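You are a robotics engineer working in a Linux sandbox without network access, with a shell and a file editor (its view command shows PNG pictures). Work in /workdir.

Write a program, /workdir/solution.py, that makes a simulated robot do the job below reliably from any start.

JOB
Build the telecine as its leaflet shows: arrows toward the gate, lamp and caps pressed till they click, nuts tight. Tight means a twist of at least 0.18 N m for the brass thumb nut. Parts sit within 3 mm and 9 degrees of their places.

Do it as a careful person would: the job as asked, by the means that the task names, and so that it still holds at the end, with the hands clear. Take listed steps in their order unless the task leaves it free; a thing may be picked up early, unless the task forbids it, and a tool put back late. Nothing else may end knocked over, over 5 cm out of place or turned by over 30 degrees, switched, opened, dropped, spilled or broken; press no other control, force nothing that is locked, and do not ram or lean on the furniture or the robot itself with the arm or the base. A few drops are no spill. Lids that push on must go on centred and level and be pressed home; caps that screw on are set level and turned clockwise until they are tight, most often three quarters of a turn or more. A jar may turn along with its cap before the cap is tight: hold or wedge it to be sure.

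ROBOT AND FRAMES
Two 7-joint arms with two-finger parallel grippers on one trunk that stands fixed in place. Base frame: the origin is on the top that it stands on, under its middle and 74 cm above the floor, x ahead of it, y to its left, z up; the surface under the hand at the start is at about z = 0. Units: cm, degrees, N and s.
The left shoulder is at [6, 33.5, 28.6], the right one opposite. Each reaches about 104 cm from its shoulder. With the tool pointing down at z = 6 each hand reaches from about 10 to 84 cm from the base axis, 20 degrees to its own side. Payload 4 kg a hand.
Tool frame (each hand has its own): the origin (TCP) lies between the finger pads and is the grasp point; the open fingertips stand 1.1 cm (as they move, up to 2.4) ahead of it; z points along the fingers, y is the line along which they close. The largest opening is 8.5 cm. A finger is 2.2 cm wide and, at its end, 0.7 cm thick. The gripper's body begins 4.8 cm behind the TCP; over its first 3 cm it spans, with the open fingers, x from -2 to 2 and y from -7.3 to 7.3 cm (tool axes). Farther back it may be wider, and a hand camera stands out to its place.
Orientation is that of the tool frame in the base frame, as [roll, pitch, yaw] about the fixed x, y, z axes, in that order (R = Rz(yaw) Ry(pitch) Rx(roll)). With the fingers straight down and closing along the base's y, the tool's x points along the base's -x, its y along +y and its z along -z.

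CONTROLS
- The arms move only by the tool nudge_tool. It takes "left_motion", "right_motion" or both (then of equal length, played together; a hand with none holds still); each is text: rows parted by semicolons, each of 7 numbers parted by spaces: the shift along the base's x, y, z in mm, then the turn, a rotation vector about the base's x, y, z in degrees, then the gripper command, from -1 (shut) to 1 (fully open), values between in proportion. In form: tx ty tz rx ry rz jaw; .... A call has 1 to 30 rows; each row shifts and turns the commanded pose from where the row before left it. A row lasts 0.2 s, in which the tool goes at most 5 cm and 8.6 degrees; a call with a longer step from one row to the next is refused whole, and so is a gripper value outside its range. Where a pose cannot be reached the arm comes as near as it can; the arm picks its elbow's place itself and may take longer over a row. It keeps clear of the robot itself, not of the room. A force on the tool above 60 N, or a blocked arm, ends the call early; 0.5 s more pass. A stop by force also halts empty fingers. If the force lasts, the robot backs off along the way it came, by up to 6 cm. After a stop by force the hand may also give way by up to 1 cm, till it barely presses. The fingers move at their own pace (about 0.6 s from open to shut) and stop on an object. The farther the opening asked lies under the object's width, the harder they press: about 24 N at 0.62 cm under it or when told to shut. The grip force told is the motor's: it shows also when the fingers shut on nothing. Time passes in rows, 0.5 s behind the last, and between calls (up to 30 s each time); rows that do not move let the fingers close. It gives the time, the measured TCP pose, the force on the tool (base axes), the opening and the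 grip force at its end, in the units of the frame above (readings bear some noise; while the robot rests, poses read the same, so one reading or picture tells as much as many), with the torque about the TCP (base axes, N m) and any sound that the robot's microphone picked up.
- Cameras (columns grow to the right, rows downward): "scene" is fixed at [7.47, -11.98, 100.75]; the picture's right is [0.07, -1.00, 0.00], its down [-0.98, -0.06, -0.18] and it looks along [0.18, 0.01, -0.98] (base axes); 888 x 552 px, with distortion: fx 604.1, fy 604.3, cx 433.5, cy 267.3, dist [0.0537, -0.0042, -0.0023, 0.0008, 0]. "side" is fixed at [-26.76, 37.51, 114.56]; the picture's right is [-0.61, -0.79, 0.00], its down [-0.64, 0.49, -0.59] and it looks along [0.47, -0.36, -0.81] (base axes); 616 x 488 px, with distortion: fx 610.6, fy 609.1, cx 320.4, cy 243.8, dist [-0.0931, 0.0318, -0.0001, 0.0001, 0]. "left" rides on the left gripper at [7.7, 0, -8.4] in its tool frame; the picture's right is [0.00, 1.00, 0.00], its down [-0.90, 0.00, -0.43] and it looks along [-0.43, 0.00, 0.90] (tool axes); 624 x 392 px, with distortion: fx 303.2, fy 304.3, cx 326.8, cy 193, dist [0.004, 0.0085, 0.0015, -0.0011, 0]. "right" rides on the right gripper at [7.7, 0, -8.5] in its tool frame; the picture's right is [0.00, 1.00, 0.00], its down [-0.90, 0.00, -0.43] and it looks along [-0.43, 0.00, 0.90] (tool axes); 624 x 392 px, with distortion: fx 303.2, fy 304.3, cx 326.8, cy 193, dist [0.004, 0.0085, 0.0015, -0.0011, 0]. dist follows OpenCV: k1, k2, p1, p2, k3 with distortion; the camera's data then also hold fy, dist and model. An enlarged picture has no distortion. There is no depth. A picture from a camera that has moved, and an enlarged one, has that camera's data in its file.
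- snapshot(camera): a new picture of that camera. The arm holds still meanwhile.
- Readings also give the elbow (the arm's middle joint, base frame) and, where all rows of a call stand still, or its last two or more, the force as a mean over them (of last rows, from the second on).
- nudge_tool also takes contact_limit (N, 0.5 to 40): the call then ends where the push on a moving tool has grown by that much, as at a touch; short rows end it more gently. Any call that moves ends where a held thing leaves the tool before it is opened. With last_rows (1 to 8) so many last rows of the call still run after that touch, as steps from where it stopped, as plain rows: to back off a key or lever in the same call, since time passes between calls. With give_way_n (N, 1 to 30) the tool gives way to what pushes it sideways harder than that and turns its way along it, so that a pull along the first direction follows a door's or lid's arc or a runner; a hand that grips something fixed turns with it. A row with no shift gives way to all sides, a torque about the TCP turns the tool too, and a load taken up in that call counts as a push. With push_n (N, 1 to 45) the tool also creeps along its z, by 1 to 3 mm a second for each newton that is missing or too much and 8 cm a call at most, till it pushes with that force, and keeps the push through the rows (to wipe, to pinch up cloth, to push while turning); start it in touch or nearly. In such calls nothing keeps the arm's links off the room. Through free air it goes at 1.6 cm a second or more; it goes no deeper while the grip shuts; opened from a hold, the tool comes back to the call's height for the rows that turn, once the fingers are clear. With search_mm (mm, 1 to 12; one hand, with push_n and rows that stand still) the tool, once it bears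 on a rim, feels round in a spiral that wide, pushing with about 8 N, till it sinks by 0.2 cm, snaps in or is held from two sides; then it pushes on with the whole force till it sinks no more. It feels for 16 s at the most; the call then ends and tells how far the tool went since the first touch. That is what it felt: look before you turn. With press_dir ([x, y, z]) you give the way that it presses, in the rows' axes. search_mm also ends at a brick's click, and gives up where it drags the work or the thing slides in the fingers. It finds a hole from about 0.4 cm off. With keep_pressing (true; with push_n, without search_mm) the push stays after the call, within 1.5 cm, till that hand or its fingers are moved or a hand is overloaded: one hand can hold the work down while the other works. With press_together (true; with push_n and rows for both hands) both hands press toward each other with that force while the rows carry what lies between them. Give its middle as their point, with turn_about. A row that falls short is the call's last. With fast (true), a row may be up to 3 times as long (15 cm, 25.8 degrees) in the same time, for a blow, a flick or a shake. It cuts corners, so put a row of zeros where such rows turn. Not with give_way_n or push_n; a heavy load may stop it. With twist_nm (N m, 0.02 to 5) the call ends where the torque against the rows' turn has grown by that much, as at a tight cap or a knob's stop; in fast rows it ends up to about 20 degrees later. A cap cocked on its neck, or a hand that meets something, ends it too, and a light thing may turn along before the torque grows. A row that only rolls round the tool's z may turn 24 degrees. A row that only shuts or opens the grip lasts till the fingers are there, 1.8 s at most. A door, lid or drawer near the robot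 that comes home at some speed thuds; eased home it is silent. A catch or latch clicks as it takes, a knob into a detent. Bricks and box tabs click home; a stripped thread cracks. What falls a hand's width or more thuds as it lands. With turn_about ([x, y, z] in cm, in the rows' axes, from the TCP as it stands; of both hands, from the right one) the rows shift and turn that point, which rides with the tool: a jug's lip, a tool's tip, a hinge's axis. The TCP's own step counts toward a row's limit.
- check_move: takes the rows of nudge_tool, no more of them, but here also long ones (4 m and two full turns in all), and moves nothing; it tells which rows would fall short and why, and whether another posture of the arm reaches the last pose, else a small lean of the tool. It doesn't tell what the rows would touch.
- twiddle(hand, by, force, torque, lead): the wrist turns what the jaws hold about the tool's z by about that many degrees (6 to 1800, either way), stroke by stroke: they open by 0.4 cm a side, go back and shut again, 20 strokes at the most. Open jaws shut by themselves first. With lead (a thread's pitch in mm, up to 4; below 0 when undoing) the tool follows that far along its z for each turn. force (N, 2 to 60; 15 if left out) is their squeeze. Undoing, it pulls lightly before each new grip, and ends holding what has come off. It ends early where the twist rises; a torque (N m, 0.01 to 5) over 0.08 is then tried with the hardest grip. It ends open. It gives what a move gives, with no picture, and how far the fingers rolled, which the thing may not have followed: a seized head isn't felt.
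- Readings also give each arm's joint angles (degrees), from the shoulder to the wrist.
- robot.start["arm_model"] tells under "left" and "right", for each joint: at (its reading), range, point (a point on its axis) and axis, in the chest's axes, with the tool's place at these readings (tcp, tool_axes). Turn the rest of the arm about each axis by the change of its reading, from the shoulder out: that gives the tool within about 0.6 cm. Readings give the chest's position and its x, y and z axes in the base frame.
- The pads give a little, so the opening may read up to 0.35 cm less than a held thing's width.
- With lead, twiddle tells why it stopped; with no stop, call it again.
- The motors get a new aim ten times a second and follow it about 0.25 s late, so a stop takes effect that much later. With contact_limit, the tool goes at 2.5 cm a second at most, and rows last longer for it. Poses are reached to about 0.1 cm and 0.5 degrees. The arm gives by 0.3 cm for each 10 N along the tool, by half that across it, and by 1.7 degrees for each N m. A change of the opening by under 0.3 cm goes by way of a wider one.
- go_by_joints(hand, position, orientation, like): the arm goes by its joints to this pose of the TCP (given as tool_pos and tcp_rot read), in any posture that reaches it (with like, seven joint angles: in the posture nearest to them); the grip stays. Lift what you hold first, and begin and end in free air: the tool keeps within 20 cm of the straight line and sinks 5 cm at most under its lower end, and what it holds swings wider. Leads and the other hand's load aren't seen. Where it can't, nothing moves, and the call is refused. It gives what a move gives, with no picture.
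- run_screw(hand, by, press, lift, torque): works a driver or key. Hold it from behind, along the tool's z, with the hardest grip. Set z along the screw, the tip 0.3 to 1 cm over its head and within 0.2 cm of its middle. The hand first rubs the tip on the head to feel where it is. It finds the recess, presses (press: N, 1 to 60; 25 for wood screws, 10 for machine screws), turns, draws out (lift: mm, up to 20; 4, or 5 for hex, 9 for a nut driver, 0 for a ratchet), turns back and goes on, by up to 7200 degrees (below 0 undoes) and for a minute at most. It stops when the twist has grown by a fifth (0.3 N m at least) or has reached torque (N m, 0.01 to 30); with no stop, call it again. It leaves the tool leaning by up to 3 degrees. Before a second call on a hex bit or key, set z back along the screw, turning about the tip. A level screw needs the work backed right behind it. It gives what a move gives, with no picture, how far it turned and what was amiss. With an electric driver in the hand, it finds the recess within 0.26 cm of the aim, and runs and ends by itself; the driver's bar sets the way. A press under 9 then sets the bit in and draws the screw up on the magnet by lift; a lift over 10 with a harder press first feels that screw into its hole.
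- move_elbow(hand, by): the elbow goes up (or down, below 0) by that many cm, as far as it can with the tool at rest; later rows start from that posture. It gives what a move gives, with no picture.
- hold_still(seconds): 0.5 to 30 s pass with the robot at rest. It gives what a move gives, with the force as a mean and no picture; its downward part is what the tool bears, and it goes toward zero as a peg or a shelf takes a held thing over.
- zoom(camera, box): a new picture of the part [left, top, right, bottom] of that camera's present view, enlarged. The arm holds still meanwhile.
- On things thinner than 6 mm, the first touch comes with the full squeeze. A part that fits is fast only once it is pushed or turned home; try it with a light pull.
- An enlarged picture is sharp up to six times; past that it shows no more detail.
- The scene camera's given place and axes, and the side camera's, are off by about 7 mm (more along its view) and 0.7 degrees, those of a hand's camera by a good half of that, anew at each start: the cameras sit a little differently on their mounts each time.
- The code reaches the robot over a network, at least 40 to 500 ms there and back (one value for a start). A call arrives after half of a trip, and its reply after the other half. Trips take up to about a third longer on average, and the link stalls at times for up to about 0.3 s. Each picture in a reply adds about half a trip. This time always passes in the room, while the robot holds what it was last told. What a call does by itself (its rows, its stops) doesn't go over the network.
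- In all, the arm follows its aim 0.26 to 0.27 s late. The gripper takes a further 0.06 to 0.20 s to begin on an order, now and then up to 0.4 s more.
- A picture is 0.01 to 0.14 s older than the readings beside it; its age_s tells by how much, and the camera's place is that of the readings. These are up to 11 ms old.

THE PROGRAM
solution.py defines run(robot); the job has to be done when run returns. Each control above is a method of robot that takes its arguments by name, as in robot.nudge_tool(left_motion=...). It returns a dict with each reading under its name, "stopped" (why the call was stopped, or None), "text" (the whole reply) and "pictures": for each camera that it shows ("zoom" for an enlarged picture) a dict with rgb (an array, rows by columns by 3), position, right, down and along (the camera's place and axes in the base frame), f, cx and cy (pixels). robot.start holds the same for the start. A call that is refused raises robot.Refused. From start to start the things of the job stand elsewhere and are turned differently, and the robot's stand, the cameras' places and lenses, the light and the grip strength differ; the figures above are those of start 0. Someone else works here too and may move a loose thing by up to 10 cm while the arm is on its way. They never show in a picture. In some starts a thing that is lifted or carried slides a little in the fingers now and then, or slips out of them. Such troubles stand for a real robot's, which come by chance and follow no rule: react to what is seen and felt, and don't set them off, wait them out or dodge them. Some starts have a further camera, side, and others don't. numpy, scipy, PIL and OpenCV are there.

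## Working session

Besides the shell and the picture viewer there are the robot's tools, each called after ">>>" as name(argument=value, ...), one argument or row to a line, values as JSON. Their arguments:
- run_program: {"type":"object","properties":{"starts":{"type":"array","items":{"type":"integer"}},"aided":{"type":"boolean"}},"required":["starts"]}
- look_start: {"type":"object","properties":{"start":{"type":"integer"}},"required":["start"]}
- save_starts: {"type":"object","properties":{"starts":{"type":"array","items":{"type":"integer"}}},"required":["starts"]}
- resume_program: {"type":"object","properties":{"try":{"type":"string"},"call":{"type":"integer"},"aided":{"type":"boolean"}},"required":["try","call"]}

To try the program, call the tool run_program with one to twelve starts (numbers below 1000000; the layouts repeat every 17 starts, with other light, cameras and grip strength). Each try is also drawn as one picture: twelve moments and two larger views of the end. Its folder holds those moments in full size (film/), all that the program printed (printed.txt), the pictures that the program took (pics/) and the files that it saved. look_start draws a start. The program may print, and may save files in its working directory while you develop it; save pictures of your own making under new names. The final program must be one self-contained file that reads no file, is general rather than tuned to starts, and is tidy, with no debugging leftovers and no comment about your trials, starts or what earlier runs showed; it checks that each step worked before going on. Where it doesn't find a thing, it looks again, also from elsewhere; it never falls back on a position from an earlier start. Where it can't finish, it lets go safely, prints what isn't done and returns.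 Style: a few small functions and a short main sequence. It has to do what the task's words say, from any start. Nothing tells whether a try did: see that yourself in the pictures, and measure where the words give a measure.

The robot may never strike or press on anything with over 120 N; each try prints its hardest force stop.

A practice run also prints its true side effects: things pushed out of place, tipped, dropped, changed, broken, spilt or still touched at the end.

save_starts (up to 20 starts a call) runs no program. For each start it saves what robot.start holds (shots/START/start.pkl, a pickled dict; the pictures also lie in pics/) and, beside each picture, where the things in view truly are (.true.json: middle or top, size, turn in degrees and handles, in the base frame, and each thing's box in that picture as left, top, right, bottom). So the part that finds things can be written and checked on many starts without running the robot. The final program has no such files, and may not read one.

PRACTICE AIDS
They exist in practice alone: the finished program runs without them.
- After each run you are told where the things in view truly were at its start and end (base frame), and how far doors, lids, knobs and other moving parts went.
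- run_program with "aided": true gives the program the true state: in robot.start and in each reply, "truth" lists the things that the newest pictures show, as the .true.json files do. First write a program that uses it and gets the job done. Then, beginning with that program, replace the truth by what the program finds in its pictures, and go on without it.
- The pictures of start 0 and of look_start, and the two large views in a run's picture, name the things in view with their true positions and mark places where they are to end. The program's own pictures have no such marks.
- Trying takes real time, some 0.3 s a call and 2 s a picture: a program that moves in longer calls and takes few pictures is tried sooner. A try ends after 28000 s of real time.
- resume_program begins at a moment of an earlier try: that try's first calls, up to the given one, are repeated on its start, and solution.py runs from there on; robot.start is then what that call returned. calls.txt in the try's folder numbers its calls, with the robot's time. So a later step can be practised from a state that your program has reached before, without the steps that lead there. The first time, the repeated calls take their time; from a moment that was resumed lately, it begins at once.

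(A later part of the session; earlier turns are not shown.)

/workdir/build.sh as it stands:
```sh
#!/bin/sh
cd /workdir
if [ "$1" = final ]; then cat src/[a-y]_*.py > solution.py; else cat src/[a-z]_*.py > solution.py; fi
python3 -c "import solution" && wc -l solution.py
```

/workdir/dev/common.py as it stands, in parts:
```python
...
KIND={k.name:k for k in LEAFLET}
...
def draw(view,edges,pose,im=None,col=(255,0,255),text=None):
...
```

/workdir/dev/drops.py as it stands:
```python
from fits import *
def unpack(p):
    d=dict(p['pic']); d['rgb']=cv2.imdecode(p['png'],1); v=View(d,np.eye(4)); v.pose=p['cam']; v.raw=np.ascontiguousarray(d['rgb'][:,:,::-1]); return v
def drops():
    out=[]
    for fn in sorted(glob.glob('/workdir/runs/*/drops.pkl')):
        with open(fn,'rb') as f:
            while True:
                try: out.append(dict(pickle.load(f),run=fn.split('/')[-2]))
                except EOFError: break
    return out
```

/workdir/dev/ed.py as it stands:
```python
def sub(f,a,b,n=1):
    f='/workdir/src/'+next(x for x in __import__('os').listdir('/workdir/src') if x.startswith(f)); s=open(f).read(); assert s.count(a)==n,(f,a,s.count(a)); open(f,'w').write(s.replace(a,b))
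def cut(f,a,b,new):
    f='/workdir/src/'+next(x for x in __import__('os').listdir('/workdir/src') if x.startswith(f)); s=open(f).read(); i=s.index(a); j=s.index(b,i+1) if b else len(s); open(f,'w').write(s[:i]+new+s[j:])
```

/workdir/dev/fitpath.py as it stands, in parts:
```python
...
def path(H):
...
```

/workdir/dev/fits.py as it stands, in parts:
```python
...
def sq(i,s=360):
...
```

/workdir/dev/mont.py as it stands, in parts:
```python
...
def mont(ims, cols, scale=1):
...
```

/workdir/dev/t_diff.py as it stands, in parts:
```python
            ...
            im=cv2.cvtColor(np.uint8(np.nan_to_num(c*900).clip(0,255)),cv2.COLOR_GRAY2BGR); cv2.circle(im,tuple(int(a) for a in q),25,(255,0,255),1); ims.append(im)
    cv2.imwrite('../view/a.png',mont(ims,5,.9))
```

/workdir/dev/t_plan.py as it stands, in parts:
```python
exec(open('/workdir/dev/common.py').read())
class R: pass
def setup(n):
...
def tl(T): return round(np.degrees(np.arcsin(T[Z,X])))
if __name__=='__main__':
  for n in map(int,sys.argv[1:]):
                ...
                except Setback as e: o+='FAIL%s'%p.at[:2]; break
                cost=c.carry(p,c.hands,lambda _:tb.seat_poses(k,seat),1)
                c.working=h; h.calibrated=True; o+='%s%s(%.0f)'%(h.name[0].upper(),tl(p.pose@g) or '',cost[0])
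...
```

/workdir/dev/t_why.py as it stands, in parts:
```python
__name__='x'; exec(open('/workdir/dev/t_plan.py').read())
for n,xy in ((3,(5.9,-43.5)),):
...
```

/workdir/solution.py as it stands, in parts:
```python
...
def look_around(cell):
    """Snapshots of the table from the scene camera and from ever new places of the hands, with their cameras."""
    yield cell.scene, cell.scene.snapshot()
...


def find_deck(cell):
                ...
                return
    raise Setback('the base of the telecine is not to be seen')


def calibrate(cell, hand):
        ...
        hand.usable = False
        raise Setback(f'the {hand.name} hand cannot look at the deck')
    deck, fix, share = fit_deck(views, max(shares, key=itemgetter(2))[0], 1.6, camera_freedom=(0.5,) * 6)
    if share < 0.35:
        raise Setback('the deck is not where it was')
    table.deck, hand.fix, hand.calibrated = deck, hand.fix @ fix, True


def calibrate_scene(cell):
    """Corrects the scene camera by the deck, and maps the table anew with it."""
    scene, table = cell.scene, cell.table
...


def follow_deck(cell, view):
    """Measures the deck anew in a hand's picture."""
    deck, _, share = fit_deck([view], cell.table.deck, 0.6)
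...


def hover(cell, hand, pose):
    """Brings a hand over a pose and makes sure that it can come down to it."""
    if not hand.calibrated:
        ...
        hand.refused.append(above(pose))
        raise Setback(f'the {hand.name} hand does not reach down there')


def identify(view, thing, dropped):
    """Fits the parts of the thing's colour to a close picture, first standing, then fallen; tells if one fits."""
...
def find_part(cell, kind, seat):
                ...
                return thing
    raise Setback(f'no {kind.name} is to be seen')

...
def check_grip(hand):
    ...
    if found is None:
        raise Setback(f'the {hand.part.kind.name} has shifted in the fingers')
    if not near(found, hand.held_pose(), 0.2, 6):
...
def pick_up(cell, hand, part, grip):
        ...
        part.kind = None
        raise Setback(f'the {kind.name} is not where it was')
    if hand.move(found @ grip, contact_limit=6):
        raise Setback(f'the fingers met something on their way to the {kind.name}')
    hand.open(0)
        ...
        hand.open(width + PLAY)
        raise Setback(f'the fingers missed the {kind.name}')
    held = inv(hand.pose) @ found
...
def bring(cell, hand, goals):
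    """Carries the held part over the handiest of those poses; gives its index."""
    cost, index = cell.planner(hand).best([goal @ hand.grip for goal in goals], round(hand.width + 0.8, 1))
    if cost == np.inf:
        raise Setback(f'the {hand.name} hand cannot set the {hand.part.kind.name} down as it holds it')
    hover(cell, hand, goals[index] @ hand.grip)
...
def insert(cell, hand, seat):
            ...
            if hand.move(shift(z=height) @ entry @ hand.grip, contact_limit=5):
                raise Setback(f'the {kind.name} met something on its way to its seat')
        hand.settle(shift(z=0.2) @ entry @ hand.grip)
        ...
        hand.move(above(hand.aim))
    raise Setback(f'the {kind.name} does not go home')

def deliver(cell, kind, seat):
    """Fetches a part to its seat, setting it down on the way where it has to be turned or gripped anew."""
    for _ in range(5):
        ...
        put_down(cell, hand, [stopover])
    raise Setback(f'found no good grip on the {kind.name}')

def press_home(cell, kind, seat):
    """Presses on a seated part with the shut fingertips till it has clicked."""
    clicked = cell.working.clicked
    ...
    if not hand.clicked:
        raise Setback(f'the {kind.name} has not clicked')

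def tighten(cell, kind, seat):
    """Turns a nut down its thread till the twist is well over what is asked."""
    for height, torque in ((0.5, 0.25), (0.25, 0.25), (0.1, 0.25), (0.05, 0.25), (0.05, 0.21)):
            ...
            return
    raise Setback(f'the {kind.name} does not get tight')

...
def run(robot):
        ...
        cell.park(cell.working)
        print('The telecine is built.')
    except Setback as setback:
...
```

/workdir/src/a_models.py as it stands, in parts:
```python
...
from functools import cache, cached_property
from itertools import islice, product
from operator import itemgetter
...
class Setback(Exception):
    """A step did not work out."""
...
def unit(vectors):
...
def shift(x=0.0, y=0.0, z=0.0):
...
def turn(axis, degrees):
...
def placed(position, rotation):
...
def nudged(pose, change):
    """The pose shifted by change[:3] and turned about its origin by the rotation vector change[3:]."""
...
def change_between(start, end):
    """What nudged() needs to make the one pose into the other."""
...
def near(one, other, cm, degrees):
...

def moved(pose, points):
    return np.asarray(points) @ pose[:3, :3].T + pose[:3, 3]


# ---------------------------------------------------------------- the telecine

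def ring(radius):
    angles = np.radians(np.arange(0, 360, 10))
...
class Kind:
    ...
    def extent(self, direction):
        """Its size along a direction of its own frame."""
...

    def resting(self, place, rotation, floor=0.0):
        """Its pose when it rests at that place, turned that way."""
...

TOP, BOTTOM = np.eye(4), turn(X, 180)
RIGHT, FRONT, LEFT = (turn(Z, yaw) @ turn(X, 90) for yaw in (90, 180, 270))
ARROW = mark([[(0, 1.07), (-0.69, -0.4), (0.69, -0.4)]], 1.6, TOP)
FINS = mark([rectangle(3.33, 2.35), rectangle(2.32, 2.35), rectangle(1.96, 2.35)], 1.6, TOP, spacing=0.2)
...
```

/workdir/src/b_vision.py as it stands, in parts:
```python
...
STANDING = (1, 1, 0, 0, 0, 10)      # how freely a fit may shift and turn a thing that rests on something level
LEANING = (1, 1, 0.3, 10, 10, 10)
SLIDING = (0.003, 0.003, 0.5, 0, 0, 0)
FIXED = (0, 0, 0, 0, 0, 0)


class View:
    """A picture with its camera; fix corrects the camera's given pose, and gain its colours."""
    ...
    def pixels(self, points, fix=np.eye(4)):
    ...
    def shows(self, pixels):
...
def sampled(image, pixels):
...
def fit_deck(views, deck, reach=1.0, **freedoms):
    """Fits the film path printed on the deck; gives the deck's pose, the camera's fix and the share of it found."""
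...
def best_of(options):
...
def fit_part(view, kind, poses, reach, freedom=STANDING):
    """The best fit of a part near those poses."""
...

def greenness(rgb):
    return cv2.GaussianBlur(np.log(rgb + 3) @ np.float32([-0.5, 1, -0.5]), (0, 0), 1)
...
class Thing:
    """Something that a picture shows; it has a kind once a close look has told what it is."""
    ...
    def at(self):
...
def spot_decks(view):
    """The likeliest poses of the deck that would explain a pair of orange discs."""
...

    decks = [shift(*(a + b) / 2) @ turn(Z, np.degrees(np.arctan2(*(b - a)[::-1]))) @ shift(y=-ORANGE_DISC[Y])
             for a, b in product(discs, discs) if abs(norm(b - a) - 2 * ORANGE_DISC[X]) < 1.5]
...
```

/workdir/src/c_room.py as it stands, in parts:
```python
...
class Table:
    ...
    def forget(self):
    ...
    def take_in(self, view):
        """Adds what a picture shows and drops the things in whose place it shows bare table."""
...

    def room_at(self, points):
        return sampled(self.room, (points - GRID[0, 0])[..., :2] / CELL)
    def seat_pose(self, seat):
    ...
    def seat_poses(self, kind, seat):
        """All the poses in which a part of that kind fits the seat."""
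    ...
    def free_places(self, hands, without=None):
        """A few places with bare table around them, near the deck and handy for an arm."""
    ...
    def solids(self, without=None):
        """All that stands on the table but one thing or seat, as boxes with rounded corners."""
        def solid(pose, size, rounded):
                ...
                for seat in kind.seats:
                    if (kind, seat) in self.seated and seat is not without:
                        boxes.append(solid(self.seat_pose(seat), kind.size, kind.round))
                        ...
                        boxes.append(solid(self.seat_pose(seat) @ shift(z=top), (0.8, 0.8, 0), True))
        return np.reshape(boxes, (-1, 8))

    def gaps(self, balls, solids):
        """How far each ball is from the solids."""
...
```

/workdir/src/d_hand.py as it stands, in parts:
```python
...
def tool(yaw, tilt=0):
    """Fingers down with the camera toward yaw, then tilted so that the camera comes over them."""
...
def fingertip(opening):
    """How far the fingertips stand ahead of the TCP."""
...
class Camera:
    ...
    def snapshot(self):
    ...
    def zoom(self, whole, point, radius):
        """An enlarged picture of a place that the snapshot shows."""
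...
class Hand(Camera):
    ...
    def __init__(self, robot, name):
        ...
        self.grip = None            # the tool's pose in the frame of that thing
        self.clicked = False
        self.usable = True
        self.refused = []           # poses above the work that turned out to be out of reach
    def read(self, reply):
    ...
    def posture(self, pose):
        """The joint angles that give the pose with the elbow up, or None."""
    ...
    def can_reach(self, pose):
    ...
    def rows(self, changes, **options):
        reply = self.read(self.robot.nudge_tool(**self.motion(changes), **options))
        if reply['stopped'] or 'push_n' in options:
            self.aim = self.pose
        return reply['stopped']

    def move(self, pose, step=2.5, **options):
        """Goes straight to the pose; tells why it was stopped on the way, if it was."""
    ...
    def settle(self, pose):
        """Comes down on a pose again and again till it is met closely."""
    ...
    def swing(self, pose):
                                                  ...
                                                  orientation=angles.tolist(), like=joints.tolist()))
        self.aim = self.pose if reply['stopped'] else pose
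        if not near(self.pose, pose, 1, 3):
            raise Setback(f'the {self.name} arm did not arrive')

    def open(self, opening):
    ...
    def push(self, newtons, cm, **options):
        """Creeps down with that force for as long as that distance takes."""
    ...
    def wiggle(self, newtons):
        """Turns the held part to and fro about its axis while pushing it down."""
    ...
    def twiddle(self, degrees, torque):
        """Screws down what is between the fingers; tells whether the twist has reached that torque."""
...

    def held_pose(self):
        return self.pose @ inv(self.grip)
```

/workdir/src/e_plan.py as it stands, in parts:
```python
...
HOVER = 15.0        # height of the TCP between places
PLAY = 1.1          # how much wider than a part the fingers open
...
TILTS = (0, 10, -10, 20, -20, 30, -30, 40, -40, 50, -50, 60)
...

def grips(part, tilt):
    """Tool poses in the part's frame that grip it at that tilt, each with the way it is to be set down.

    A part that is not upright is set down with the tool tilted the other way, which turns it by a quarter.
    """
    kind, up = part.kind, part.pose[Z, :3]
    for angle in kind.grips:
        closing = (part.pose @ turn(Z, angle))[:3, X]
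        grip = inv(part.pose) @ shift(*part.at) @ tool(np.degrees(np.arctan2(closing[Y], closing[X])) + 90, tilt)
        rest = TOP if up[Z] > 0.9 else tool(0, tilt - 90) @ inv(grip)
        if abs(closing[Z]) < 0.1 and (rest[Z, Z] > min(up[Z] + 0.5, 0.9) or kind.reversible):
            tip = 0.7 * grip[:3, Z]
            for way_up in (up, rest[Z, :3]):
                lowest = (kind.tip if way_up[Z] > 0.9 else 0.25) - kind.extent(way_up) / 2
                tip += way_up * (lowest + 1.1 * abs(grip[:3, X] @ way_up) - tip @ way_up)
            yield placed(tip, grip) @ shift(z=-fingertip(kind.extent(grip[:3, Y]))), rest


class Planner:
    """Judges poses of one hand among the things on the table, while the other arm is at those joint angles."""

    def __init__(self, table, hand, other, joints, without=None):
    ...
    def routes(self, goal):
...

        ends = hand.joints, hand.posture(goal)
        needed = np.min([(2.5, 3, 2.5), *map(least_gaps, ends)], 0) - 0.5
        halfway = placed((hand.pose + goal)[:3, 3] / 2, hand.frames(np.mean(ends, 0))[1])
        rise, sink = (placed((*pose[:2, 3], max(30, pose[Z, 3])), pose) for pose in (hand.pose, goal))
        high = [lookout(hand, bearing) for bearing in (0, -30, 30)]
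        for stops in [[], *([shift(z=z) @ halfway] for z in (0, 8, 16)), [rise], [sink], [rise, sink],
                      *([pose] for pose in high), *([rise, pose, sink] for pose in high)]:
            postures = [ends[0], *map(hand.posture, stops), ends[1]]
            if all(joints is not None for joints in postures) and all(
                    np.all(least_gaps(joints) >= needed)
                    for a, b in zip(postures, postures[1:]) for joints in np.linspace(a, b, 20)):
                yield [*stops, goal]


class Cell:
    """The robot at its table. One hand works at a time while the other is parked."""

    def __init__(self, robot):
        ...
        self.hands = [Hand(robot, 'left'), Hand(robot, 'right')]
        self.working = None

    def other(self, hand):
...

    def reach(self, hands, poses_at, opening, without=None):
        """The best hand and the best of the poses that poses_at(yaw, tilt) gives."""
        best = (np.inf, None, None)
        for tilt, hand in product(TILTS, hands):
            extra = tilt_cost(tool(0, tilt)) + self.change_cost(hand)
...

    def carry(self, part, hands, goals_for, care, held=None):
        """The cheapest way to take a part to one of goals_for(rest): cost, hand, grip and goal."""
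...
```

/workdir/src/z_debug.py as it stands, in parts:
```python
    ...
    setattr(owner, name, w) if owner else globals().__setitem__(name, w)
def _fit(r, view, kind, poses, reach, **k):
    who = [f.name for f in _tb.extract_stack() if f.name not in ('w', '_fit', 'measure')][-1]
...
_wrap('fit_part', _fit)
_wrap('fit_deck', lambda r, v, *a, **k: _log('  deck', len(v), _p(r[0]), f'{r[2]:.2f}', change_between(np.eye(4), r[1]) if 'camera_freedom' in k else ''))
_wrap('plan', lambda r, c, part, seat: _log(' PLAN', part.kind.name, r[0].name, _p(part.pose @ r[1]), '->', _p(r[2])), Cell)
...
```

```bash
cd /workdir && cp -r src src_mid && cd dev && cat > tmp.py <<'E'
from ed import *
# ---- models
sub('a','from itertools import islice, product','from itertools import chain, islice, product')
sub('a','''def moved(pose, points):
    return np.asarray(points) @ pose[:3, :3].T + pose[:3, 3]
''','''def moved(pose, points):
    return np.asarray(points) @ pose[:3, :3].T + pose[:3, 3]


def bearing_of(vector):
    return np.degrees(np.arctan2(vector[Y], vector[X]))
''')
cut('a','    def resting(','\n\nTOP, BOTTOM','''    def uprightness(self, pose):
        return abs(pose[Z, Z]) if self.reversible else pose[Z, Z]

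    def resting(self, place, rest, floor=0.0, step=15):
        """Its poses when it rests at that place with that side up."""
        return [placed((*place[:2], floor + self.extent(rest[Z, :3]) / 2), turn(Z, yaw) @ rest)
                for yaw in range(0, 360, step)]

    def guesses(self, place, rest, floor):
        """The resting poses that look different."""
        return self.resting(place, rest, floor, 10)[:self.symmetry // 10 if abs(rest[Z, Z]) > 0.9 else None]

    def fallen(self):
        """The ways it can rest other than upright."""
        sides = self.grips[:1 if self.round else self.symmetry // 90]
        return [turn(X, 90) @ turn(Z, -side) for side in sides] + [BOTTOM] * (not self.reversible)
''')
# ---- vision
sub('b','''def greenness(rgb):''','''def identify(view, kind, place, dropped):
    """The best fit of a part near that place; one that was never dropped stands upright unless it clearly doesn't."""
    floor, reach = DECK[Z] * (place[Z] > DECK[Z]), 2.5 if dropped else 1.5
    best = standing = fit_part(view, kind, kind.guesses(place, TOP, floor), reach)
    if dropped or standing.share < CLEAR:
        fallen = [fit_part(view, kind, kind.guesses(place, rest, floor), reach) for rest in kind.fallen()]
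        if best_of(fallen).merit > standing.merit + (0.5 if dropped else 6):
            best = best_of(fallen)
        if dropped and best.share < CLEAR:
            leans = [np.r_[0, 0, 0.4, lean, 0] for lean in ring(20)[::4]]
            leaning = best_of(fit_part(view, kind, [nudged(fit.pose, lean) for lean in leans], 1, LEANING)
                              for fit in [standing, *fallen])
            if leaning.merit > best.merit + 4:
                best = leaning
    return best


def recognise(view, kind, place, dropped):
    """The pose of a part of that kind near the place, or None where none fits or one of another kind fits better."""
    fit = identify(view, kind, place, kind in dropped)
    rivals = (identify(view, other, place, other in dropped) for other in LEAFLET
              if other.colour == kind.colour and other is not kind and fit.share < CLEAR)
    if fit.share < FAIR or any(rival.merit > fit.merit and near(rival.pose, fit.pose, 1.5, 181) for rival in rivals):
        return None
    return fit.pose


def difference(before, now, points):
    """How unlike each point looks in two pictures, where both show it."""
    shown = before.shows(before.pixels(points)) & now.shows(now.pixels(points))
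    old, new = (np.log([sampled(channel, view.pixels(points)) + 40 for channel in cv2.split(view.rgb)]).T
                for view in (before, now))
    return np.ma.array(norm(new - old - np.median((new - old)[shown], 0), axis=1), mask=~shown)


def greenness(rgb):''')
sub('b','''FIXED = (0, 0, 0, 0, 0, 0)
''','''FIXED = (0, 0, 0, 0, 0, 0)
CLEAR, FAIR, FAINT = 0.8, 0.55, 0.3     # shares of a part's outline that a picture shows
''')
sub('b','turn(Z, np.degrees(np.arctan2(*(b - a)[::-1])))','turn(Z, bearing_of(b - a))')
# ---- room
cut('c','''                    if (kind, seat) in self.seated and''','''        return np.reshape(boxes''','''                    pose = self.seat_pose(seat)
                    mouth = pose @ shift(z=kind.depth - kind.size[Z] / 2)
                    if (kind, seat) in self.seated and seat is not without:
                        boxes.append(solid(pose, kind.size, kind.round))
                    elif kind.reversible:
                        boxes.append(solid(mouth, (0.8, 0.8, 0), True))
                    if not kind.round:
                        boxes.append(solid(mouth, (kind.size[X] + 0.8, kind.size[Y] + 0.8, 0), False))
''')
# ---- hand
sub('d','''        if reply['stopped'] or 'push_n' in options:
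            self.aim = self.pose
        return reply['stopped']
''','''        if reply['stopped'] or 'push_n' in options:
            self.aim = self.pose
        self.check_hold()
        return reply['stopped']
''')
sub('d','''        self.aim = self.pose if reply['stopped'] else pose
''','''        self.aim = self.pose if reply['stopped'] else pose
        self.check_hold()
''')
sub('d','''    def held_pose(self):''','''    def check_hold(self):
        if self.part and self.width < 0.8:
            self.part, self.lost = None, self.part.kind
            raise Setback(f'the {self.lost.name} has slipped out')

    def held_pose(self):''')
sub('d','''        self.clicked = False
        self.usable''','''        self.lost = None            # the kind of a part that has slipped out and is still to be looked for
        self.clicked = False
        self.usable''')
# ---- plan
cut('e','def grips(part, tilt):','\n\nclass Planner','''def grips(part, tilt):
    """Tool poses in the part's frame that grip it at that tilt, each with a way in which it can be set down.

    A part that is not upright can be set down with the tool tilted the other way, which turns it by a quarter.
    """
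    kind, up = part.kind, part.pose[Z, :3]
    frames = [turn(Z, angle) for angle in kind.grips]
    for frame, roll in product(frames + [frames[0] @ turn(Y, angle) for angle in (90, -90)], range(0, 360, 90)):
        closing, rest = frame[:3, X], (frame @ turn(X, roll)).T
        if abs(closing @ up) > 0.5 or kind.uprightness(rest) < kind.uprightness(part.pose) - 0.8:
            continue
        sideways = unit(np.cross(up, closing))
        grip = placed((0, 0, 0), np.c_[sideways, closing, np.cross(sideways, closing)]) @ turn(Y, tilt)
        if (rest @ grip)[Z, Z] < -0.45:
            tip = 0.7 * grip[:3, Z]
            for way_up in (unit(up - closing * (closing @ up)), rest[Z, :3]):
                lowest = (kind.tip if way_up[Z] > 0.9 else 0.25) - kind.extent(way_up) / 2 + 1.3 * abs(closing @ up)
                tip += way_up * (lowest + 1.1 * abs(grip[:3, X] @ way_up) - tip @ way_up)
            yield placed(tip, grip) @ shift(z=-fingertip(kind.extent(closing))), rest
''')
cut('e','''        ends = hand.joints, hand.posture(goal)''','\n\nclass Cell','''        ends = hand.joints, hand.posture(goal)
        halfway = placed((hand.pose + goal)[:3, 3] / 2, hand.frames(np.mean(ends, 0))[1])
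        rise, sink = (placed((*pose[:2, 3], max(30, pose[Z, 3])), pose) for pose in (hand.pose, goal))
        over = [lookout(hand, hand.side * bearing_of(pose[:3, 3] - hand.shoulder)) for pose in (hand.pose, goal)]
        high = [[lookout(hand, bearing)] for bearing in (0, -30, 30)] + [over[:1], over[1:], over]
        ways = [[], *([shift(z=z) @ halfway] for z in (0, 8, 16)), [rise], [sink], [rise, sink],
                *high, *([rise, *poses, sink] for poses in high)]
        for margins, stops in product([(2.5, 3, 2.5), (1.5, 2, 0), (1, 1, -5)], ways):
            needed = np.min([margins, *map(least_gaps, ends)], 0) - 0.5
            postures = [ends[0], *map(hand.posture, stops), ends[1]]
            if all(joints is not None for joints in postures) and all(
                    np.all(least_gaps(joints) >= needed)
                    for a, b in zip(postures, postures[1:]) for joints in np.linspace(a, b, 20)):
                yield [*stops, goal]
''')
sub('e','''        self.working = None
''','''        self.working = self.hands[0]
        self.deck_views = []        # the hand, its pose and its picture for each view by which the deck was measured
''')
cut('e','    def carry(',None,'''    def carry(self, part, goals_for, care):
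        """The cheapest way to take a part to one of goals_for(rest): cost, hand, grip and goal."""
        best, kind = (np.inf, None, None, None), part.kind
        planners = {hand: self.planner(hand, part) for hand in self.hands}
        for tilt, hand in product(TILTS, self.hands):
            extra = care * tilt_cost(tool(0, tilt)) + self.change_cost(hand)
            for grip, rest in grips(part, tilt) if extra < best[0] else ():
                pose, opening = part.pose @ grip, kind.extent(grip[:3, Y]) + PLAY
                crosswise = 0 if kind.round else 3 * abs(grip[Y, Y])
                cost = extra + crosswise + 30 * abs(pose[Z, Y]) + 50 * (1 - kind.uprightness(rest))
                if cost < best[0] and (cost := cost + planners[hand].cost(pose, opening)) < best[0]:
                    goals = goals_for(rest)
                    more, index = planners[hand].best([goal @ grip for goal in goals], opening)
                    best = min(best, (cost + more, hand, grip, goals[index]), key=itemgetter(0))
        return best

    def plan(self, part, seat):
        """Hand and grip for a part, and the pose to set it down in first where it can't go straight to its seat."""
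        def to_seat(thing):
            return self.carry(thing, lambda _: self.table.seat_poses(part.kind, seat), 1)

        best = (np.inf,)
        if part.pose[Z, Z] > 0.999 and part.at[Z] < DECK[Z]:
            best = (*to_seat(part)[:3], None)
        for place in self.table.free_places(self.hands, part) if best[0] > 22 else ():
            cost, hand, grip, goal = self.carry(part, lambda rest: part.kind.resting(place, rest), 0.15)
            if cost < np.inf:
                standing = replace(part, pose=goal if goal[Z, Z] > 0.9 else part.kind.resting(place, TOP)[0])
                best = min(best, (0.5 * cost + to_seat(standing)[0], hand, grip, goal), key=itemgetter(0))
        if best[0] == np.inf:
            raise Setback(f'no hand can take the {part.kind.name}')
        return best[1:]

''')
sub('e','''    def reach(self, hands, poses_at''','''    def reach(self, poses_at''')
sub('e','''        for tilt, hand in product(TILTS, hands):''','''        for tilt, hand in product(TILTS, self.hands):''')
E
python3 tmp.py && cat > ../src/f_work.py <<'E'
# ---------------------------------------------------------------- looking

DECK_POINTS = np.array(list(product(np.arange(-13.5, 14, 0.5), np.arange(-8, 8.5, 0.5), [DECK[Z] + 1.2])))


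def look_around(cell):
    """Snapshots of the table from the scene camera and from ever new places of the hands, with their cameras."""
    yield cell.scene, cell.scene.snapshot()
    for bearing, hand in product((25, -15, 55, -50, 85), [cell.working, cell.other(cell.working)]):
        try:
            cell.travel(hand, lookout(hand, bearing))
        except Setback:
            continue
        for camera in (hand, cell.scene):
            yield camera, camera.snapshot()


def find_deck(cell):
    for camera, view in look_around(cell):
        for guess in spot_decks(view):
            deck, _, share = fit_deck([camera.zoom(view, guess[:3, 3], 17)], guess, camera_freedom=(0, 0, 1, 0, 0, 0))
            if share > 0.35:
                cell.table.deck = deck
                cell.table.take_in(view)
                return
    raise Setback('the base of the telecine is not to be seen')


def lose_deck(cell):
    cell.deck_views = []
    raise Setback('the deck is not where it was')


def calibrate(cell, hand):
    """Finds how the hand's camera truly sits, and where the deck truly is, from views of the deck; gives these."""
    table, planner, stands, views = cell.table, cell.planner(hand), [], []
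    toward = bearing_of(table.deck[:3, 3] - hand.shoulder)
    for along, yaw in ((-7, -90), (7, -45), (-7, 0), (7, 45), (0, 90)):
        poses = [shift(*moved(table.deck, (along, 0, 20))) @ tool(toward + yaw + more, tilt)
                 for tilt in (0, 30, -30) for more in (0, 20, -20)]
        stands += islice((pose for pose in poses if planner.cost(pose, 8.5) < np.inf), 1)
    if len(stands) < 3:
        hand.usable = False
        raise Setback(f'the {hand.name} hand cannot look at the deck')
    for pose in stands:
        cell.travel(hand, pose)
        views.append(hand.snapshot())
    fits = [fit_deck([view], table.deck, reach) for view in views[:2] for reach in (1.5, 3)]
    fits += [fit_deck([view], guess) for view in views for guess in spot_decks(view)[:1]]
    deck, fix, share = fit_deck(views, max(fits, key=itemgetter(2))[0], 1.6, camera_freedom=(0.5,) * 6)
    if share < 0.3:
        lose_deck(cell)
    table.deck, hand.fix, hand.calibrated = deck, hand.fix @ fix, True
    for view in views:
        view.pose = view.pose @ fix
    return [(hand, pose, view) for pose, view in zip(stands, views)]


def calibrate_scene(cell):
    """Corrects the scene camera by the deck, and maps the table anew with it."""
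    scene, table = cell.scene, cell.table
    view = scene.zoom(scene.snapshot(), table.deck[:3, 3], 18)
    for guess in spot_decks(view)[:1]:
        if near(guess, table.deck, 5, 5) and not scene.calibrated:
            rough = inv(view.pose) @ table.deck @ inv(guess) @ view.pose
            view.pose = view.pose @ rough
            scene.fix = rough @ fit_deck([view], table.deck, freedom=FIXED, camera_freedom=(0.7,) * 6)[1]
            scene.calibrated = True
    table.forget()
    table.take_in(scene.snapshot())


def survey(cell):
    """Finds the deck, calibrates the cameras on it and maps the table."""
    for hand in sorted(cell.hands, key=lambda hand: -hand.side * hand.pose[Y, 3]):
        cell.park(hand)
    find_deck(cell)
    hand = max(cell.hands, key=lambda hand: (hand.usable, -abs(norm(cell.table.deck[:2, 3] - hand.shoulder[:2]) - 40)))
    views = calibrate(cell, hand)
    cell.park(hand)
    calibrate_scene(cell)
    cell.deck_views = views


def follow_deck(cell, view):
    """Measures the deck anew in a hand's picture."""
    deck, _, share = fit_deck([view], cell.table.deck, 0.6)
    if share < 0.15:
        lose_deck(cell)
    cell.table.deck = deck


def hover(cell, hand, pose):
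    """Brings a hand over a pose and makes sure that it can come down to it."""
    if not hand.calibrated:
        calibrate(cell, hand)
    cell.travel(hand, above(pose))
    if not hand.can_reach(pose):
        hand.refused.append(above(pose))
        raise Setback(f'the {hand.name} hand does not reach down there')


def places_on_table(cell, kind, views, tried):
    """Where the views, one after the other, show things that may be a part of that kind, the likeliest first."""
    def doubt(thing):
        return 3 * (abs(thing.width - 0.2 - min(kind.size[:2])) + abs(np.log(thing.shade / kind.shade))) * (not thing.kind)

    for _, view in views:
        cell.table.take_in(view)
        while likely := [thing for thing in cell.table.things if thing.colour == kind.colour
                         and thing.kind in (None, kind) and (doubt(thing) < 7 or kind.colour != 'plain')
                         and all(norm(thing.at - place) > 2.5 for place in tried)]:
            tried.append(min(likely, key=doubt).at)
            yield tried[-1]


def places_on_deck(cell):
    """The places on the deck that look most unlike at the beginning, the seated parts aside."""
    table, points, differences = cell.table, moved(cell.table.deck, DECK_POINTS), []
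    for hand, pose, before in cell.deck_views:
        cell.travel(hand, pose)
        differences.append(difference(before, hand.snapshot(), points))
    change = np.ma.median(np.ma.array(differences), 0).filled(0).clip(0, 0.6)
    change *= table.gaps(np.c_[points, 0 * change], table.solids()) > 0.3
    blur = np.exp(-cdist(points, points, 'sqeuclidean'))
    for _ in range(4):
        place = points[np.argmax(blur @ change)]
        change[norm(points - place, axis=1) < 3] = 0
        yield place


def inspect(cell, kind, place):
    """Takes a close look at a place; gives the part of that kind that lies there, if any."""
    table = cell.table
    try:
        hand, pose = cell.reach(lambda yaw, tilt: above(shift(*place) @ tool(yaw, tilt)), 5)
    except Setback:
        return None
    hover(cell, hand, pose)
    hand.open(5)
    view = hand.snapshot()
    table.remove(kind.colour, place)
    table.take_in(view)
    place = min((thing.at for thing in table.things if thing.colour == kind.colour and norm(thing.at - place) < 3),
                key=lambda at: norm(at - place), default=place)
    found = recognise(hand.zoom(view, place, 4.6 if kind in table.dropped else 3.8), kind, place, table.dropped)
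    return None if found is None else table.add(kind, found)


def find_part(cell, kind, places):
    """The first part of that kind that lies at one of the places, or None."""
    return next(filter(None, (inspect(cell, kind, place) for place in places)), None)


def measure(hand, kind, poses, reach, freedom=STANDING):
    """Fits a part that should be at about one of those poses under the hand."""
    return fit_part(hand.zoom(hand.snapshot(), poses[0][:3, 3], 3.4), kind, poses, reach, freedom)


def check_grip(hand):
    """Measures how far the part has slid down between the fingers."""
    held = hand.held_pose()
    fit = measure(hand, hand.part.kind, [shift(z=-slide) @ held for slide in (0, 0.3, 0.6, 0.9)], 0, SLIDING)
    if fit.share < FAINT:
        raise Setback(f'the {hand.part.kind.name} has shifted in the fingers')
    if fit.pose[Z, 3] < held[Z, 3] - 0.12:
        hand.grip = inv(fit.pose) @ hand.pose


# ---------------------------------------------------------------- handling

def pick_up(cell, hand, part, grip):
    kind, width = part.kind, part.kind.extent(grip[:3, Y])
    hover(cell, hand, part.pose @ grip)
    hand.open(width + PLAY)
    fit = measure(hand, kind, [part.pose], 1)
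    if fit.share < FAINT or not near(fit.pose, part.pose, 0.6, 20):
        raise Setback(f'the {kind.name} is not where it was')
    pose = fit.pose @ grip
    if hand.move(pose, contact_limit=6) and not near(hand.pose, pose, 0.6, 5):
        hand.refused.append(above(pose))
        raise Setback(f'the fingers met something on their way to the {kind.name}')
    hand.open(0)
    if abs(hand.width - width) > 0.45 or part.at[Z] > DECK[Z] and hand.move(shift(z=1) @ hand.pose, contact_limit=10):
        hand.open(width + PLAY)
        raise Setback(f'the fingers missed the {kind.name}')
    held = inv(hand.pose) @ fit.pose
    held[Y, 3] = 0
    hand.part, hand.grip = part, inv(held)
    cell.table.things.remove(part)
    hand.move(above(hand.aim))


def lift(hand):
    hand.move(shift(z=np.clip(HOVER - hand.pose[Z, 3], 0, 4 if hand.part else 2.5)) @ hand.pose)
    hand.move(above(hand.aim))


def let_go(hand):
    hand.part = None
    hand.open(hand.width + 0.8)
    lift(hand)


def bring(cell, hand, goals):
    """Carries the held part over the handiest of those poses; gives its index."""
    cost, index = cell.planner(hand).best([goal @ hand.grip for goal in goals], round(hand.width + 0.8, 1))
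    if cost == np.inf:
        raise Setback(f'the {hand.name} hand cannot set the {hand.part.kind.name} down as it holds it')
    hover(cell, hand, goals[index] @ hand.grip)
    return index


def put_down(cell, hand, goals):
    kind, goal = hand.part.kind, goals[bring(cell, hand, goals)]
    hand.move(shift(z=0.6) @ goal @ hand.grip, contact_limit=4)
    hand.push(3, 1.2)
    let_go(hand)
    cell.table.add(kind, goal)


def push_in(hand, seat):
    """Pushes the held part down into its seat, feeling for the way if it sticks; tells whether it got there."""
    proud = {'screw': 0.85, 'click': 0.45}.get(hand.part.kind.fastening, 0.3)

    def to_go():
        return hand.held_pose()[Z, 3] - seat[Z]

    hand.clicked = False
    hand.push(7, to_go())
    if to_go() > proud:
        hand.push(8, 0, search_mm=3)
        hand.push(7, to_go())
    if to_go() > proud:
        hand.wiggle(7)
    return to_go() < proud


def insert(cell, hand, seat):
    """Sets the held part on its post or in its socket, lets go of it and checks that it sits there."""
    table, kind = cell.table, hand.part.kind
    index = bring(cell, hand, table.seat_poses(kind, seat))
    follow_deck(cell, hand.snapshot())
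    goal = table.seat_poses(kind, seat)[index]
    for height in (1.2, 0.5):
        check_grip(hand)
        if hand.move(shift(z=kind.depth + height) @ goal @ hand.grip, contact_limit=5):
            raise Setback(f'the {kind.name} met something on its way to its seat')
    hand.settle(shift(z=kind.depth + 0.2) @ goal @ hand.grip)
    if not push_in(hand, seat):
        raise Setback(f'the {kind.name} does not go home')
    proud = max(hand.held_pose()[Z, 3] - seat[Z], 0) if kind.fastening else 0
    let_go(hand)
    if measure(hand, kind, [shift(z=proud) @ goal], 0).share < 0.5:
        hand.lost = kind
        raise Setback(f'the {kind.name} does not sit in its seat')


def deliver(cell, kind, seat):
    """Fetches a part to its seat, setting it down on the way where it has to be turned or gripped anew."""
    for _ in range(6):
        part = find_part(cell, kind, chain(places_on_table(cell, kind, look_around(cell), []), places_on_deck(cell)))
        if part is None:
            raise Setback(f'no {kind.name} is to be seen')
        if any(near(part.pose, pose, 0.45, 9) for pose in cell.table.seat_poses(kind, seat)):
            return cell.table.things.remove(part)
        hand, grip, stopover = cell.plan(part, seat)
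        pick_up(cell, hand, part, grip)
        if stopover is None:
            return insert(cell, hand, seat)
        put_down(cell, hand, [stopover])
    raise Setback(f'found no good grip on the {kind.name}')


def press_home(cell, kind, seat):
    """Presses on a seated part with the shut fingertips till it has clicked."""
    clicked = cell.working.clicked
    top = cell.table.seat_pose(seat)[:3, 3] + (0, 0, kind.size[Z] / 2 + 0.8)
    hand, pose = cell.reach(lambda yaw, tilt: shift(*top) @ tool(yaw, tilt) @ shift(np.sign(tilt), 0, -fingertip(0)), 0)
    hover(cell, hand, pose)
    hand.open(0)
    hand.clicked = clicked
    hand.move(pose, contact_limit=5)
    for newtons in (15, 35):
        hand.push(newtons, 1)
        if hand.clicked:
            break
    hand.move(above(hand.pose))
    hand.open(5)
    if not hand.clicked:
        raise Setback(f'the {kind.name} has not clicked')


def tighten(cell, kind, seat):
    """Turns a nut down its thread till the twist is well over what is asked."""
    width = kind.size[X]
    for height, torque in ((0.5, 0.25), (0.25, 0.25), (0.1, 0.25), (0.05, 0.25), (0.05, 0.21)):
        tip = cell.table.seat_pose(seat)[:3, 3] + (0, 0, height + kind.tip - kind.size[Z] / 2)
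        hand, pose = cell.reach(lambda yaw, _: shift(*tip) @ tool(yaw) @ shift(z=-fingertip(width)), width + PLAY, seat)
        hover(cell, hand, pose)
        hand.open(width + PLAY)
        if hand.move(shift(z=0.3) @ pose, contact_limit=5):
            raise Setback(f'the fingers met something on their way to the {kind.name}')
        hand.settle(pose)
        tight = hand.twiddle(1440, torque)
        hand.move(above(hand.pose))
        if tight:
            return
    raise Setback(f'the {kind.name} does not get tight')


# ---------------------------------------------------------------- the job

def get_ready(cell):
    """Clears up after a setback: lifts the hand, puts down what it holds and looks for what has been lost."""
    table, hand = cell.table, cell.working
    if hand.lost:
        hand.open(5)
    if hand.pose[Z, 3] < HOVER - 1:
        lift(hand)
    if not cell.deck_views:
        survey(cell)
    if hand.part:
        kind, held = hand.part.kind, hand.held_pose()
        rest = max([TOP, BOTTOM, *kind.fallen()], key=lambda rest: rest[Z, :3] @ held[Z, :3])
        put_down(cell, hand, [goal for place in table.free_places(cell.hands) for goal in kind.resting(place, rest)])
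    if hand.lost:
        kind, hand.lost = hand.lost, None
        table.dropped.add(kind)
        views = chain([(hand, hand.snapshot())], islice(look_around(cell), 3))
        known = [thing.at for thing in table.things if thing.colour == kind.colour]
        find_part(cell, kind, chain(places_on_table(cell, kind, views, known), places_on_deck(cell)))


def install(cell, kind, seat):
    """Gets one part seated and fastened."""
    if (kind, seat) not in cell.table.seated:
        deliver(cell, kind, seat)
        cell.table.seated.append((kind, seat))
    if kind.fastening == 'screw':
        tighten(cell, kind, seat)
    if kind.fastening == 'click':
        press_home(cell, kind, seat)


def persist(cell, step, tries):
    """Does a step, and tries it again after a setback; tells whether it has worked."""
    for _ in range(tries):
        try:
            get_ready(cell)
            step()
            return True
        except (Setback, cell.robot.Refused) as setback:
            print(f'Setback: {setback}.')
    return False


def run(robot):
    cell = Cell(robot)
    to_do = [(kind, seat) for kind in LEAFLET for seat in kind.seats]
    while to_do and persist(cell, lambda: install(cell, *to_do[0]), 10):
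        to_do.pop(0)
    persist(cell, lambda: cell.park(cell.working), 3)
    print(f'Not fitted: {", ".join(kind.name for kind, _ in to_do)}.' if to_do else 'The telecine is built.')
E
cat > tmp.py <<'E'
from ed import *
sub('c','''    def room_at(self''','''    def remove(self, colour, place):
        self.things = [thing for thing in self.things if thing.colour != colour or norm(thing.at - place) > 2]

    def add(self, kind, pose):
        """Notes a part whose pose is known, in place of what was seen there."""
        self.remove(kind.colour, pose[:3, 3])
        self.things.append(Thing(kind.colour, pose, *sorted(kind.size[:2]), kind=kind))
        return self.things[-1]

    def room_at(self''')
sub('e','''        self.deck_views = []        # the hand, its pose and its picture for each view by which the deck was measured
''','''        self.deck_views = []        # the hand, its pose and its picture for each view by which the deck was measured
        for picture in robot.start['pictures'].values():
            self.table.take_in(View(picture, np.eye(4)))
''')
cut('z','def _fit(',"_wrap('fit_deck'",'''def _fit(r, view, kind, poses, reach, freedom=None):
    who = [f.name for f in _tb.extract_stack() if f.name not in ('w', '_fit', 'measure', '<genexpr>', '<listcomp>')][-1]
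    with open('fits.pkl', 'ab') as f: _pickle.dump(dict(n=_S['n'], who=who, kind=kind.name, poses=np.array(poses), reach=reach, freedom=freedom, merit=r.merit, share=r.share, pose=r.pose, cam=view.pose, truth=_S.get('truth')), f)
    _log('  fit', who, kind.name, f'{r.merit:.1f} {r.share:.2f}', _p(r.pose), 'up', r.pose[2, :3].round(1), *(['d', change_between(poses[0], r.pose)] if who != 'identify' else []))
_wrap('fit_part', _fit)
def _true(kind, place):
    T = [t for t in _S.get('truth') or [] if t['name'] == kind.name and 'centre' in t]
    return min(((t['centre'], t.get('yaw'), t['tilt']) for t in T), key=lambda t: norm(t[0] - place), default='')
_wrap('recognise', lambda r, v, kind, place, d: _log(' SEEN', kind.name, place, '->', _p(r), '' if r is None else r[2, :3].round(1), 'TRUE', _true(kind, place)))
''')
E
python3 tmp.py; cd ..; ./build.sh
```

```text
1420 solution.py
```

```bash
cd /workdir/dev && cat > tmp.py <<'E'
from ed import *
sub('f','''    if hand.lost:
        hand.open(5)
    if hand.pose[Z, 3] < HOVER - 1:
        lift(hand)
''','''    if hand.pose[Z, 3] < HOVER - 1 or hand.lost:
        lift(hand)
''')
sub('f','''        table.dropped.add(kind)
''','''        table.dropped.add(kind)
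        hand.open(8.5)
''')
E
python3 tmp.py; sed -i 's/c.carry(p,c.hands,/c.carry(p,/' t_plan.py; cat > t_fall.py <<'E'
import sys; sys.path.insert(0,'/workdir/dev')
src=open('/workdir/dev/t_plan.py').read().split("if __name__")[0]; exec(src)
exec(open('/workdir/dev/drops.py').read().replace('from fits import *',''))
from multiprocessing import Pool
D=drops()
def one(i):
    d=D[i]; k=KIND[d['kind']]; t=d['truth']; rng=np.random.default_rng(i); t0=time.time()
    o=f"{i} {k.name[:6]} {t['centre']} t{t['tilt']}: "
    if not d['close']: return o+'no close'
    c=setup(int(d['run'].split('start')[1])); tb=c.table; tb.deck=d['deck']; tb.seated=[(KIND[a],next(x for x in KIND[a].seats if x==s)) for a,s in d['seated']]
    tb.things=[x for x in tb.things if x.kind is None]
    for u in d['all']:
        if u['name'] in KIND and 'centre' in u and norm(np.subtract(u['centre'],t['centre']))>.5 and all(norm(u['centre']-tb.seat_pose(s)[:3,3])>1 for _,s in tb.seated) and all(norm(x.at-u['centre'])>1 for x in tb.things):
            tb.things.append(Thing(KIND[u['name']].colour,shift(*u['centre']),min(u['size'][:2]),max(u['size'][:2])+.3))
    w,v=map(unpack,d['close'][0]); v.gain=w.gain; keep=list(tb.things); tb.take_in(w); tb.things=keep
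    place=np.r_[t['centre'][:2]+rng.normal(0,.7 if t['centre'][2]>4 else .3,2),5.4 if t['centre'][2]>4 else 1.4]
    P=recognise(v,k,place,{k})
    cv2.imwrite(f'/tmp/fall_{i}.png',sq(v.raw if P is None else draw(v,k.edges,P,v.raw.copy(),text=''),320))
    if P is None: return o+'NOT RECOGNISED'
    o+='err %.1f tilt %.0f (%.0fs) '%(norm(P[:3,3]-t['centre']),np.degrees(np.arccos(np.clip(P[2,2],-1,1))),time.time()-t0)
    p=tb.add(k,P); seat=k.seats[-1]
    for it in range(5):
        try: h,g,goal=c.plan(p,seat)
        except Setback as e: o+='FAIL'; break
        c.working=h; h.calibrated=True; o+=' %s%s'%(h.name[0].upper(),tl(p.pose@g))
        if goal is None: break
        o+='>%d,up%.0f'%(tl(goal@g),goal[2,2]); p.pose=goal@(BOTTOM if k.reversible and goal[2,2]<-.9 else TOP)
    return o+' %.0fs'%(time.time()-t0)
if __name__=='__main__':
    for r in Pool(2).imap(one,list(map(int,sys.argv[1:])) or range(len(D))): print(r,flush=True)
E
cd ..; timeout 570 python3 dev/t_fall.py
```

```text
multiprocessing.pool.RemoteTraceback: 
"""
Traceback (most recent call last):
  File "/workdir/dev/t_fall.py", line 18, in one
    cv2.imwrite(f'/tmp/fall_{i}.png',sq(v.raw if P is None else draw(v,k.edges,P,v.raw.copy(),text=''),320))
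                                     ^^
NameError: name 'sq' is not defined
"""

The above exception was the direct cause of the following exception:

Traceback (most recent call last):
  File "/workdir/dev/t_fall.py", line 30, in <module>
    for r in Pool(2).imap(one,list(map(int,sys.argv[1:])) or range(len(D))): print(r,flush=True)
             ~~~~~~~~~~~~^^^^^^^^^^^^^^^^^^^^^^^^^^^^^^^^^^^^^^^^^^^^^^^^^^
NameError: name 'sq' is not defined
```

```bash
cd /workdir && sed -i "s|^from multiprocessing import Pool|from multiprocessing import Pool\nfrom fits import sq|" dev/t_fall.py && OMP_NUM_THREADS=1 OPENBLAS_NUM_THREADS=1 timeout 570 python3 dev/t_fall.py
```

```text
0 steel  [21.3, 6.8, 1.2] t0: err 0.0 tilt 0 (3s)  L0 4s
1 brass  [42.5, 8.2, 0.7] t0: err 0.0 tilt 0 (3s)  L0 4s
2 red fi [33.4, -6.1, 6.0] t45: err 1.7 tilt 180 (5s)  L-30>60,up0 L-40>50,up1 L0 13s
3 green  [32.0, 9.4, 1.6] t0: err 0.0 tilt 0 (4s)  L0 4s
4 blue l [48.5, -8.9, 1.2] t90: err 0.1 tilt 90 (4s)  R-30>60,up1 R0 12s
5 orange [11.1, -29.7, 1.8] t90: err 0.2 tilt 90 (4s) FAIL 7s
6 black  [27.0, -7.4, 5.0] t180: err 0.0 tilt 180 (5s)  L40>-50,up-0 L-30>60,up1 L0 28s
7 white  [36.6, -7.4, 5.4] t0: err 0.1 tilt 0 (3s)  L0>0,up1 L0 18s
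8 steel  [20.6, -26.2, 1.6] t90: err 0.2 tilt 90 (4s)  L-40>50,up1 L0 11s
9 green  [51.5, 17.8, 1.3] t90: err 0.0 tilt 90 (5s)  L10>10,up0 L-30>60,up1 L0 15s
10 blue l [34.6, -34.1, 1.6] t180: err 0.1 tilt 180 (4s)  R-30>60,up0 R-30>60,up1 R0 12s
11 orange [38.2, 26.1, 1.2] t180: err 0.1 tilt 0 (3s)  L0 4s
12 black  [23.4, -14.9, 5.0] t0: err 0.1 tilt 0 (3s)  L0>0,up1 L0 13s
13 white  [35.3, -4.1, 5.3] t90: err 0.2 tilt 90 (3s)  R-30>60,up-1 R0 14s
14 steel  [32.3, -12.7, 5.4] t180: err 0.1 tilt 0 (4s) FAIL 7s
15 brass  [36.4, -28.8, 4.9] t0: err 0.1 tilt 0 (4s)  R-10>-10,up1 R0 15s
16 red fi [24.4, -0.3, 0.7] t90: err 0.0 tilt 90 (4s)  L-10>-10,up0 L-30>60,up1 L0 12s
17 blue l [46.4, -20.3, 1.6] t0: err 0.1 tilt 0 (5s)  R0 5s
18 black  [15.2, -15.1, 0.8] t0: err 0.1 tilt 0 (4s)  L0 4s
19 steel  [26.2, 8.3, 1.2] t0: err 0.0 tilt 0 (3s)  L0 3s
20 brass  [31.6, 16.5, 0.7] t0: err 0.1 tilt 0 (3s)  L0 4s
21 red fi [-1.4, -7.5, 0.7] t90: err 0.1 tilt 90 (3s) FAIL 4s
22 blue l [12.8, -28.3, 1.2] t90: err 0.1 tilt 90 (5s)  R-40>50,up1 R0 7s
23 orange [31.4, 0.7, 1.2] t0: err 0.1 tilt 0 (2s)  L0 3s
24 black  [19.4, -1.1, 0.8] t90: err 0.1 tilt 90 (3s)  L0>0,up-0 L40>-50,up1 L0 22s
25 white  [14.9, -19.1, 5.3] t90: err 0.1 tilt 90 (2s)  L-30>60,up-1 L0 13s
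26 steel  [28.8, -5.7, 5.9] t21: err 0.1 tilt 22 (3s)  L0>17,up1 L0 10s
27 brass  [48.3, 8.3, 0.7] t180: err 0.1 tilt 180 (3s)  L40>-50,up-0 L40>-50,up1 L0 28s
28 green  [44.0, -11.1, 1.3] t90: err 0.1 tilt 90 (4s) FAIL 11s
29 orange [32.7, 18.9, 1.2] t0: err 0.2 tilt 0 (3s)  L0 3s
30 white  [16.5, -4.6, 1.2] t0: err 0.0 tilt 0 (2s)  L0 3s
31 brass  [30.0, 19.3, 0.7] t0: err 0.1 tilt 0 (3s)  L0 3s
32 red fi [50.7, -10.4, 0.7] t90: err 0.1 tilt 90 (3s)  L50>-40,up1 L0 7s
33 blue l [12.6, -11.4, 1.6] t0: err 0.1 tilt 0 (5s)  L0 5s
34 orange [42.8, -16.4, 1.9] t90: err 0.2 tilt 90 (3s) FAIL 6s
35 black  [14.9, -1.2, 0.8] t0: err 0.0 tilt 0 (3s)  L0 3s
36 steel  [22.8, 2.9, 5.8] t90: err 0.1 tilt 90 (3s)  R-30>60,up-1 L0 9s
37 brass  [17.5, -9.0, 4.9] t180: err 0.2 tilt 180 (3s)  L-40>50,up0 L-30>60,up1 L0 27s
38 red fi [6.5, -0.2, 2.0] t180: err 0.1 tilt 180 (3s) FAIL 5s
39 orange [30.1, -33.2, 1.2] t0: err 0.1 tilt 0 (3s)  R-10 3s
40 black  [11.7, -17.2, 0.8] t180: err 0.2 tilt 180 (3s)  L-30>60,up0 L-40>50,up1 L0 24s
41 steel  [25.9, -14.2, 5.7] t90: NOT RECOGNISED
42 brass  [26.7, -7.3, 5.7] t20: err 0.9 tilt 0 (3s)  L-30>-30,up1 L0 13s
43 red fi [42.6, -19.4, 0.7] t90: err 0.1 tilt 90 (4s)  L10>10,up-0 R-30>60,up1 L0 14s
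44 green  [24.3, -9.7, 5.5] t90: err 0.1 tilt 90 (4s)  L-10>-10,up0 R40>-50,up1 R0 12s
45 blue l [14.2, 10.7, 1.6] t0: err 0.0 tilt 0 (5s) FAIL 11s
46 orange [28.0, 1.2, 5.4] t0: err 0.1 tilt 0 (3s)  L0>0,up1 L0 14s
47 black  [12.0, -4.8, 0.8] t0: err 0.1 tilt 0 (2s)  L0 3s
48 white  [28.3, 15.7, 1.2] t0: err 0.0 tilt 0 (2s)  L0 3s
49 steel  [17.2, -2.6, 1.6] t90: err 0.1 tilt 90 (3s)  L40>-50,up1 L0 11s
50 brass  [39.6, 26.0, 0.7] t180: err 0.1 tilt 180 (2s)  L40>-50,up-0 R40>-50,up1 R0 23s
51 red fi [18.3, 0.0, 2.2] t90: NOT RECOGNISED
52 green  [29.3, 7.1, 5.8] t0: err 0.0 tilt 0 (3s)  L-20>-20,up1 L0 6s
53 blue l [29.9, 12.9, 1.2] t90: err 0.1 tilt 90 (5s)  L-10>-10,up-0 R40>-50,up1 R0 13s
54 orange [37.1, 1.1, 5.4] t180: err 0.1 tilt 0 (2s)  L-10>-10,up1 L0 15s
55 black  [37.2, -23.8, 0.8] t0: err 0.1 tilt 0 (3s)  R0 4s
```

```bash
cd /workdir/dev && cat > tmp.py <<'E'
from drops import *
D=drops(); ims=[]
for i in (2,5,14,21,28,34,38,41,42,45,51):
    im=cv2.imread(f'/tmp/fall_{i}.png'); cv2.putText(im,str(i),(5,25),0,.9,(0,255,255),2); ims.append(im)
cv2.imwrite('../view/a.png',mont(ims+[ims[0]*0],4,1))
E
python3 tmp.py
```

```text
(no output)
```

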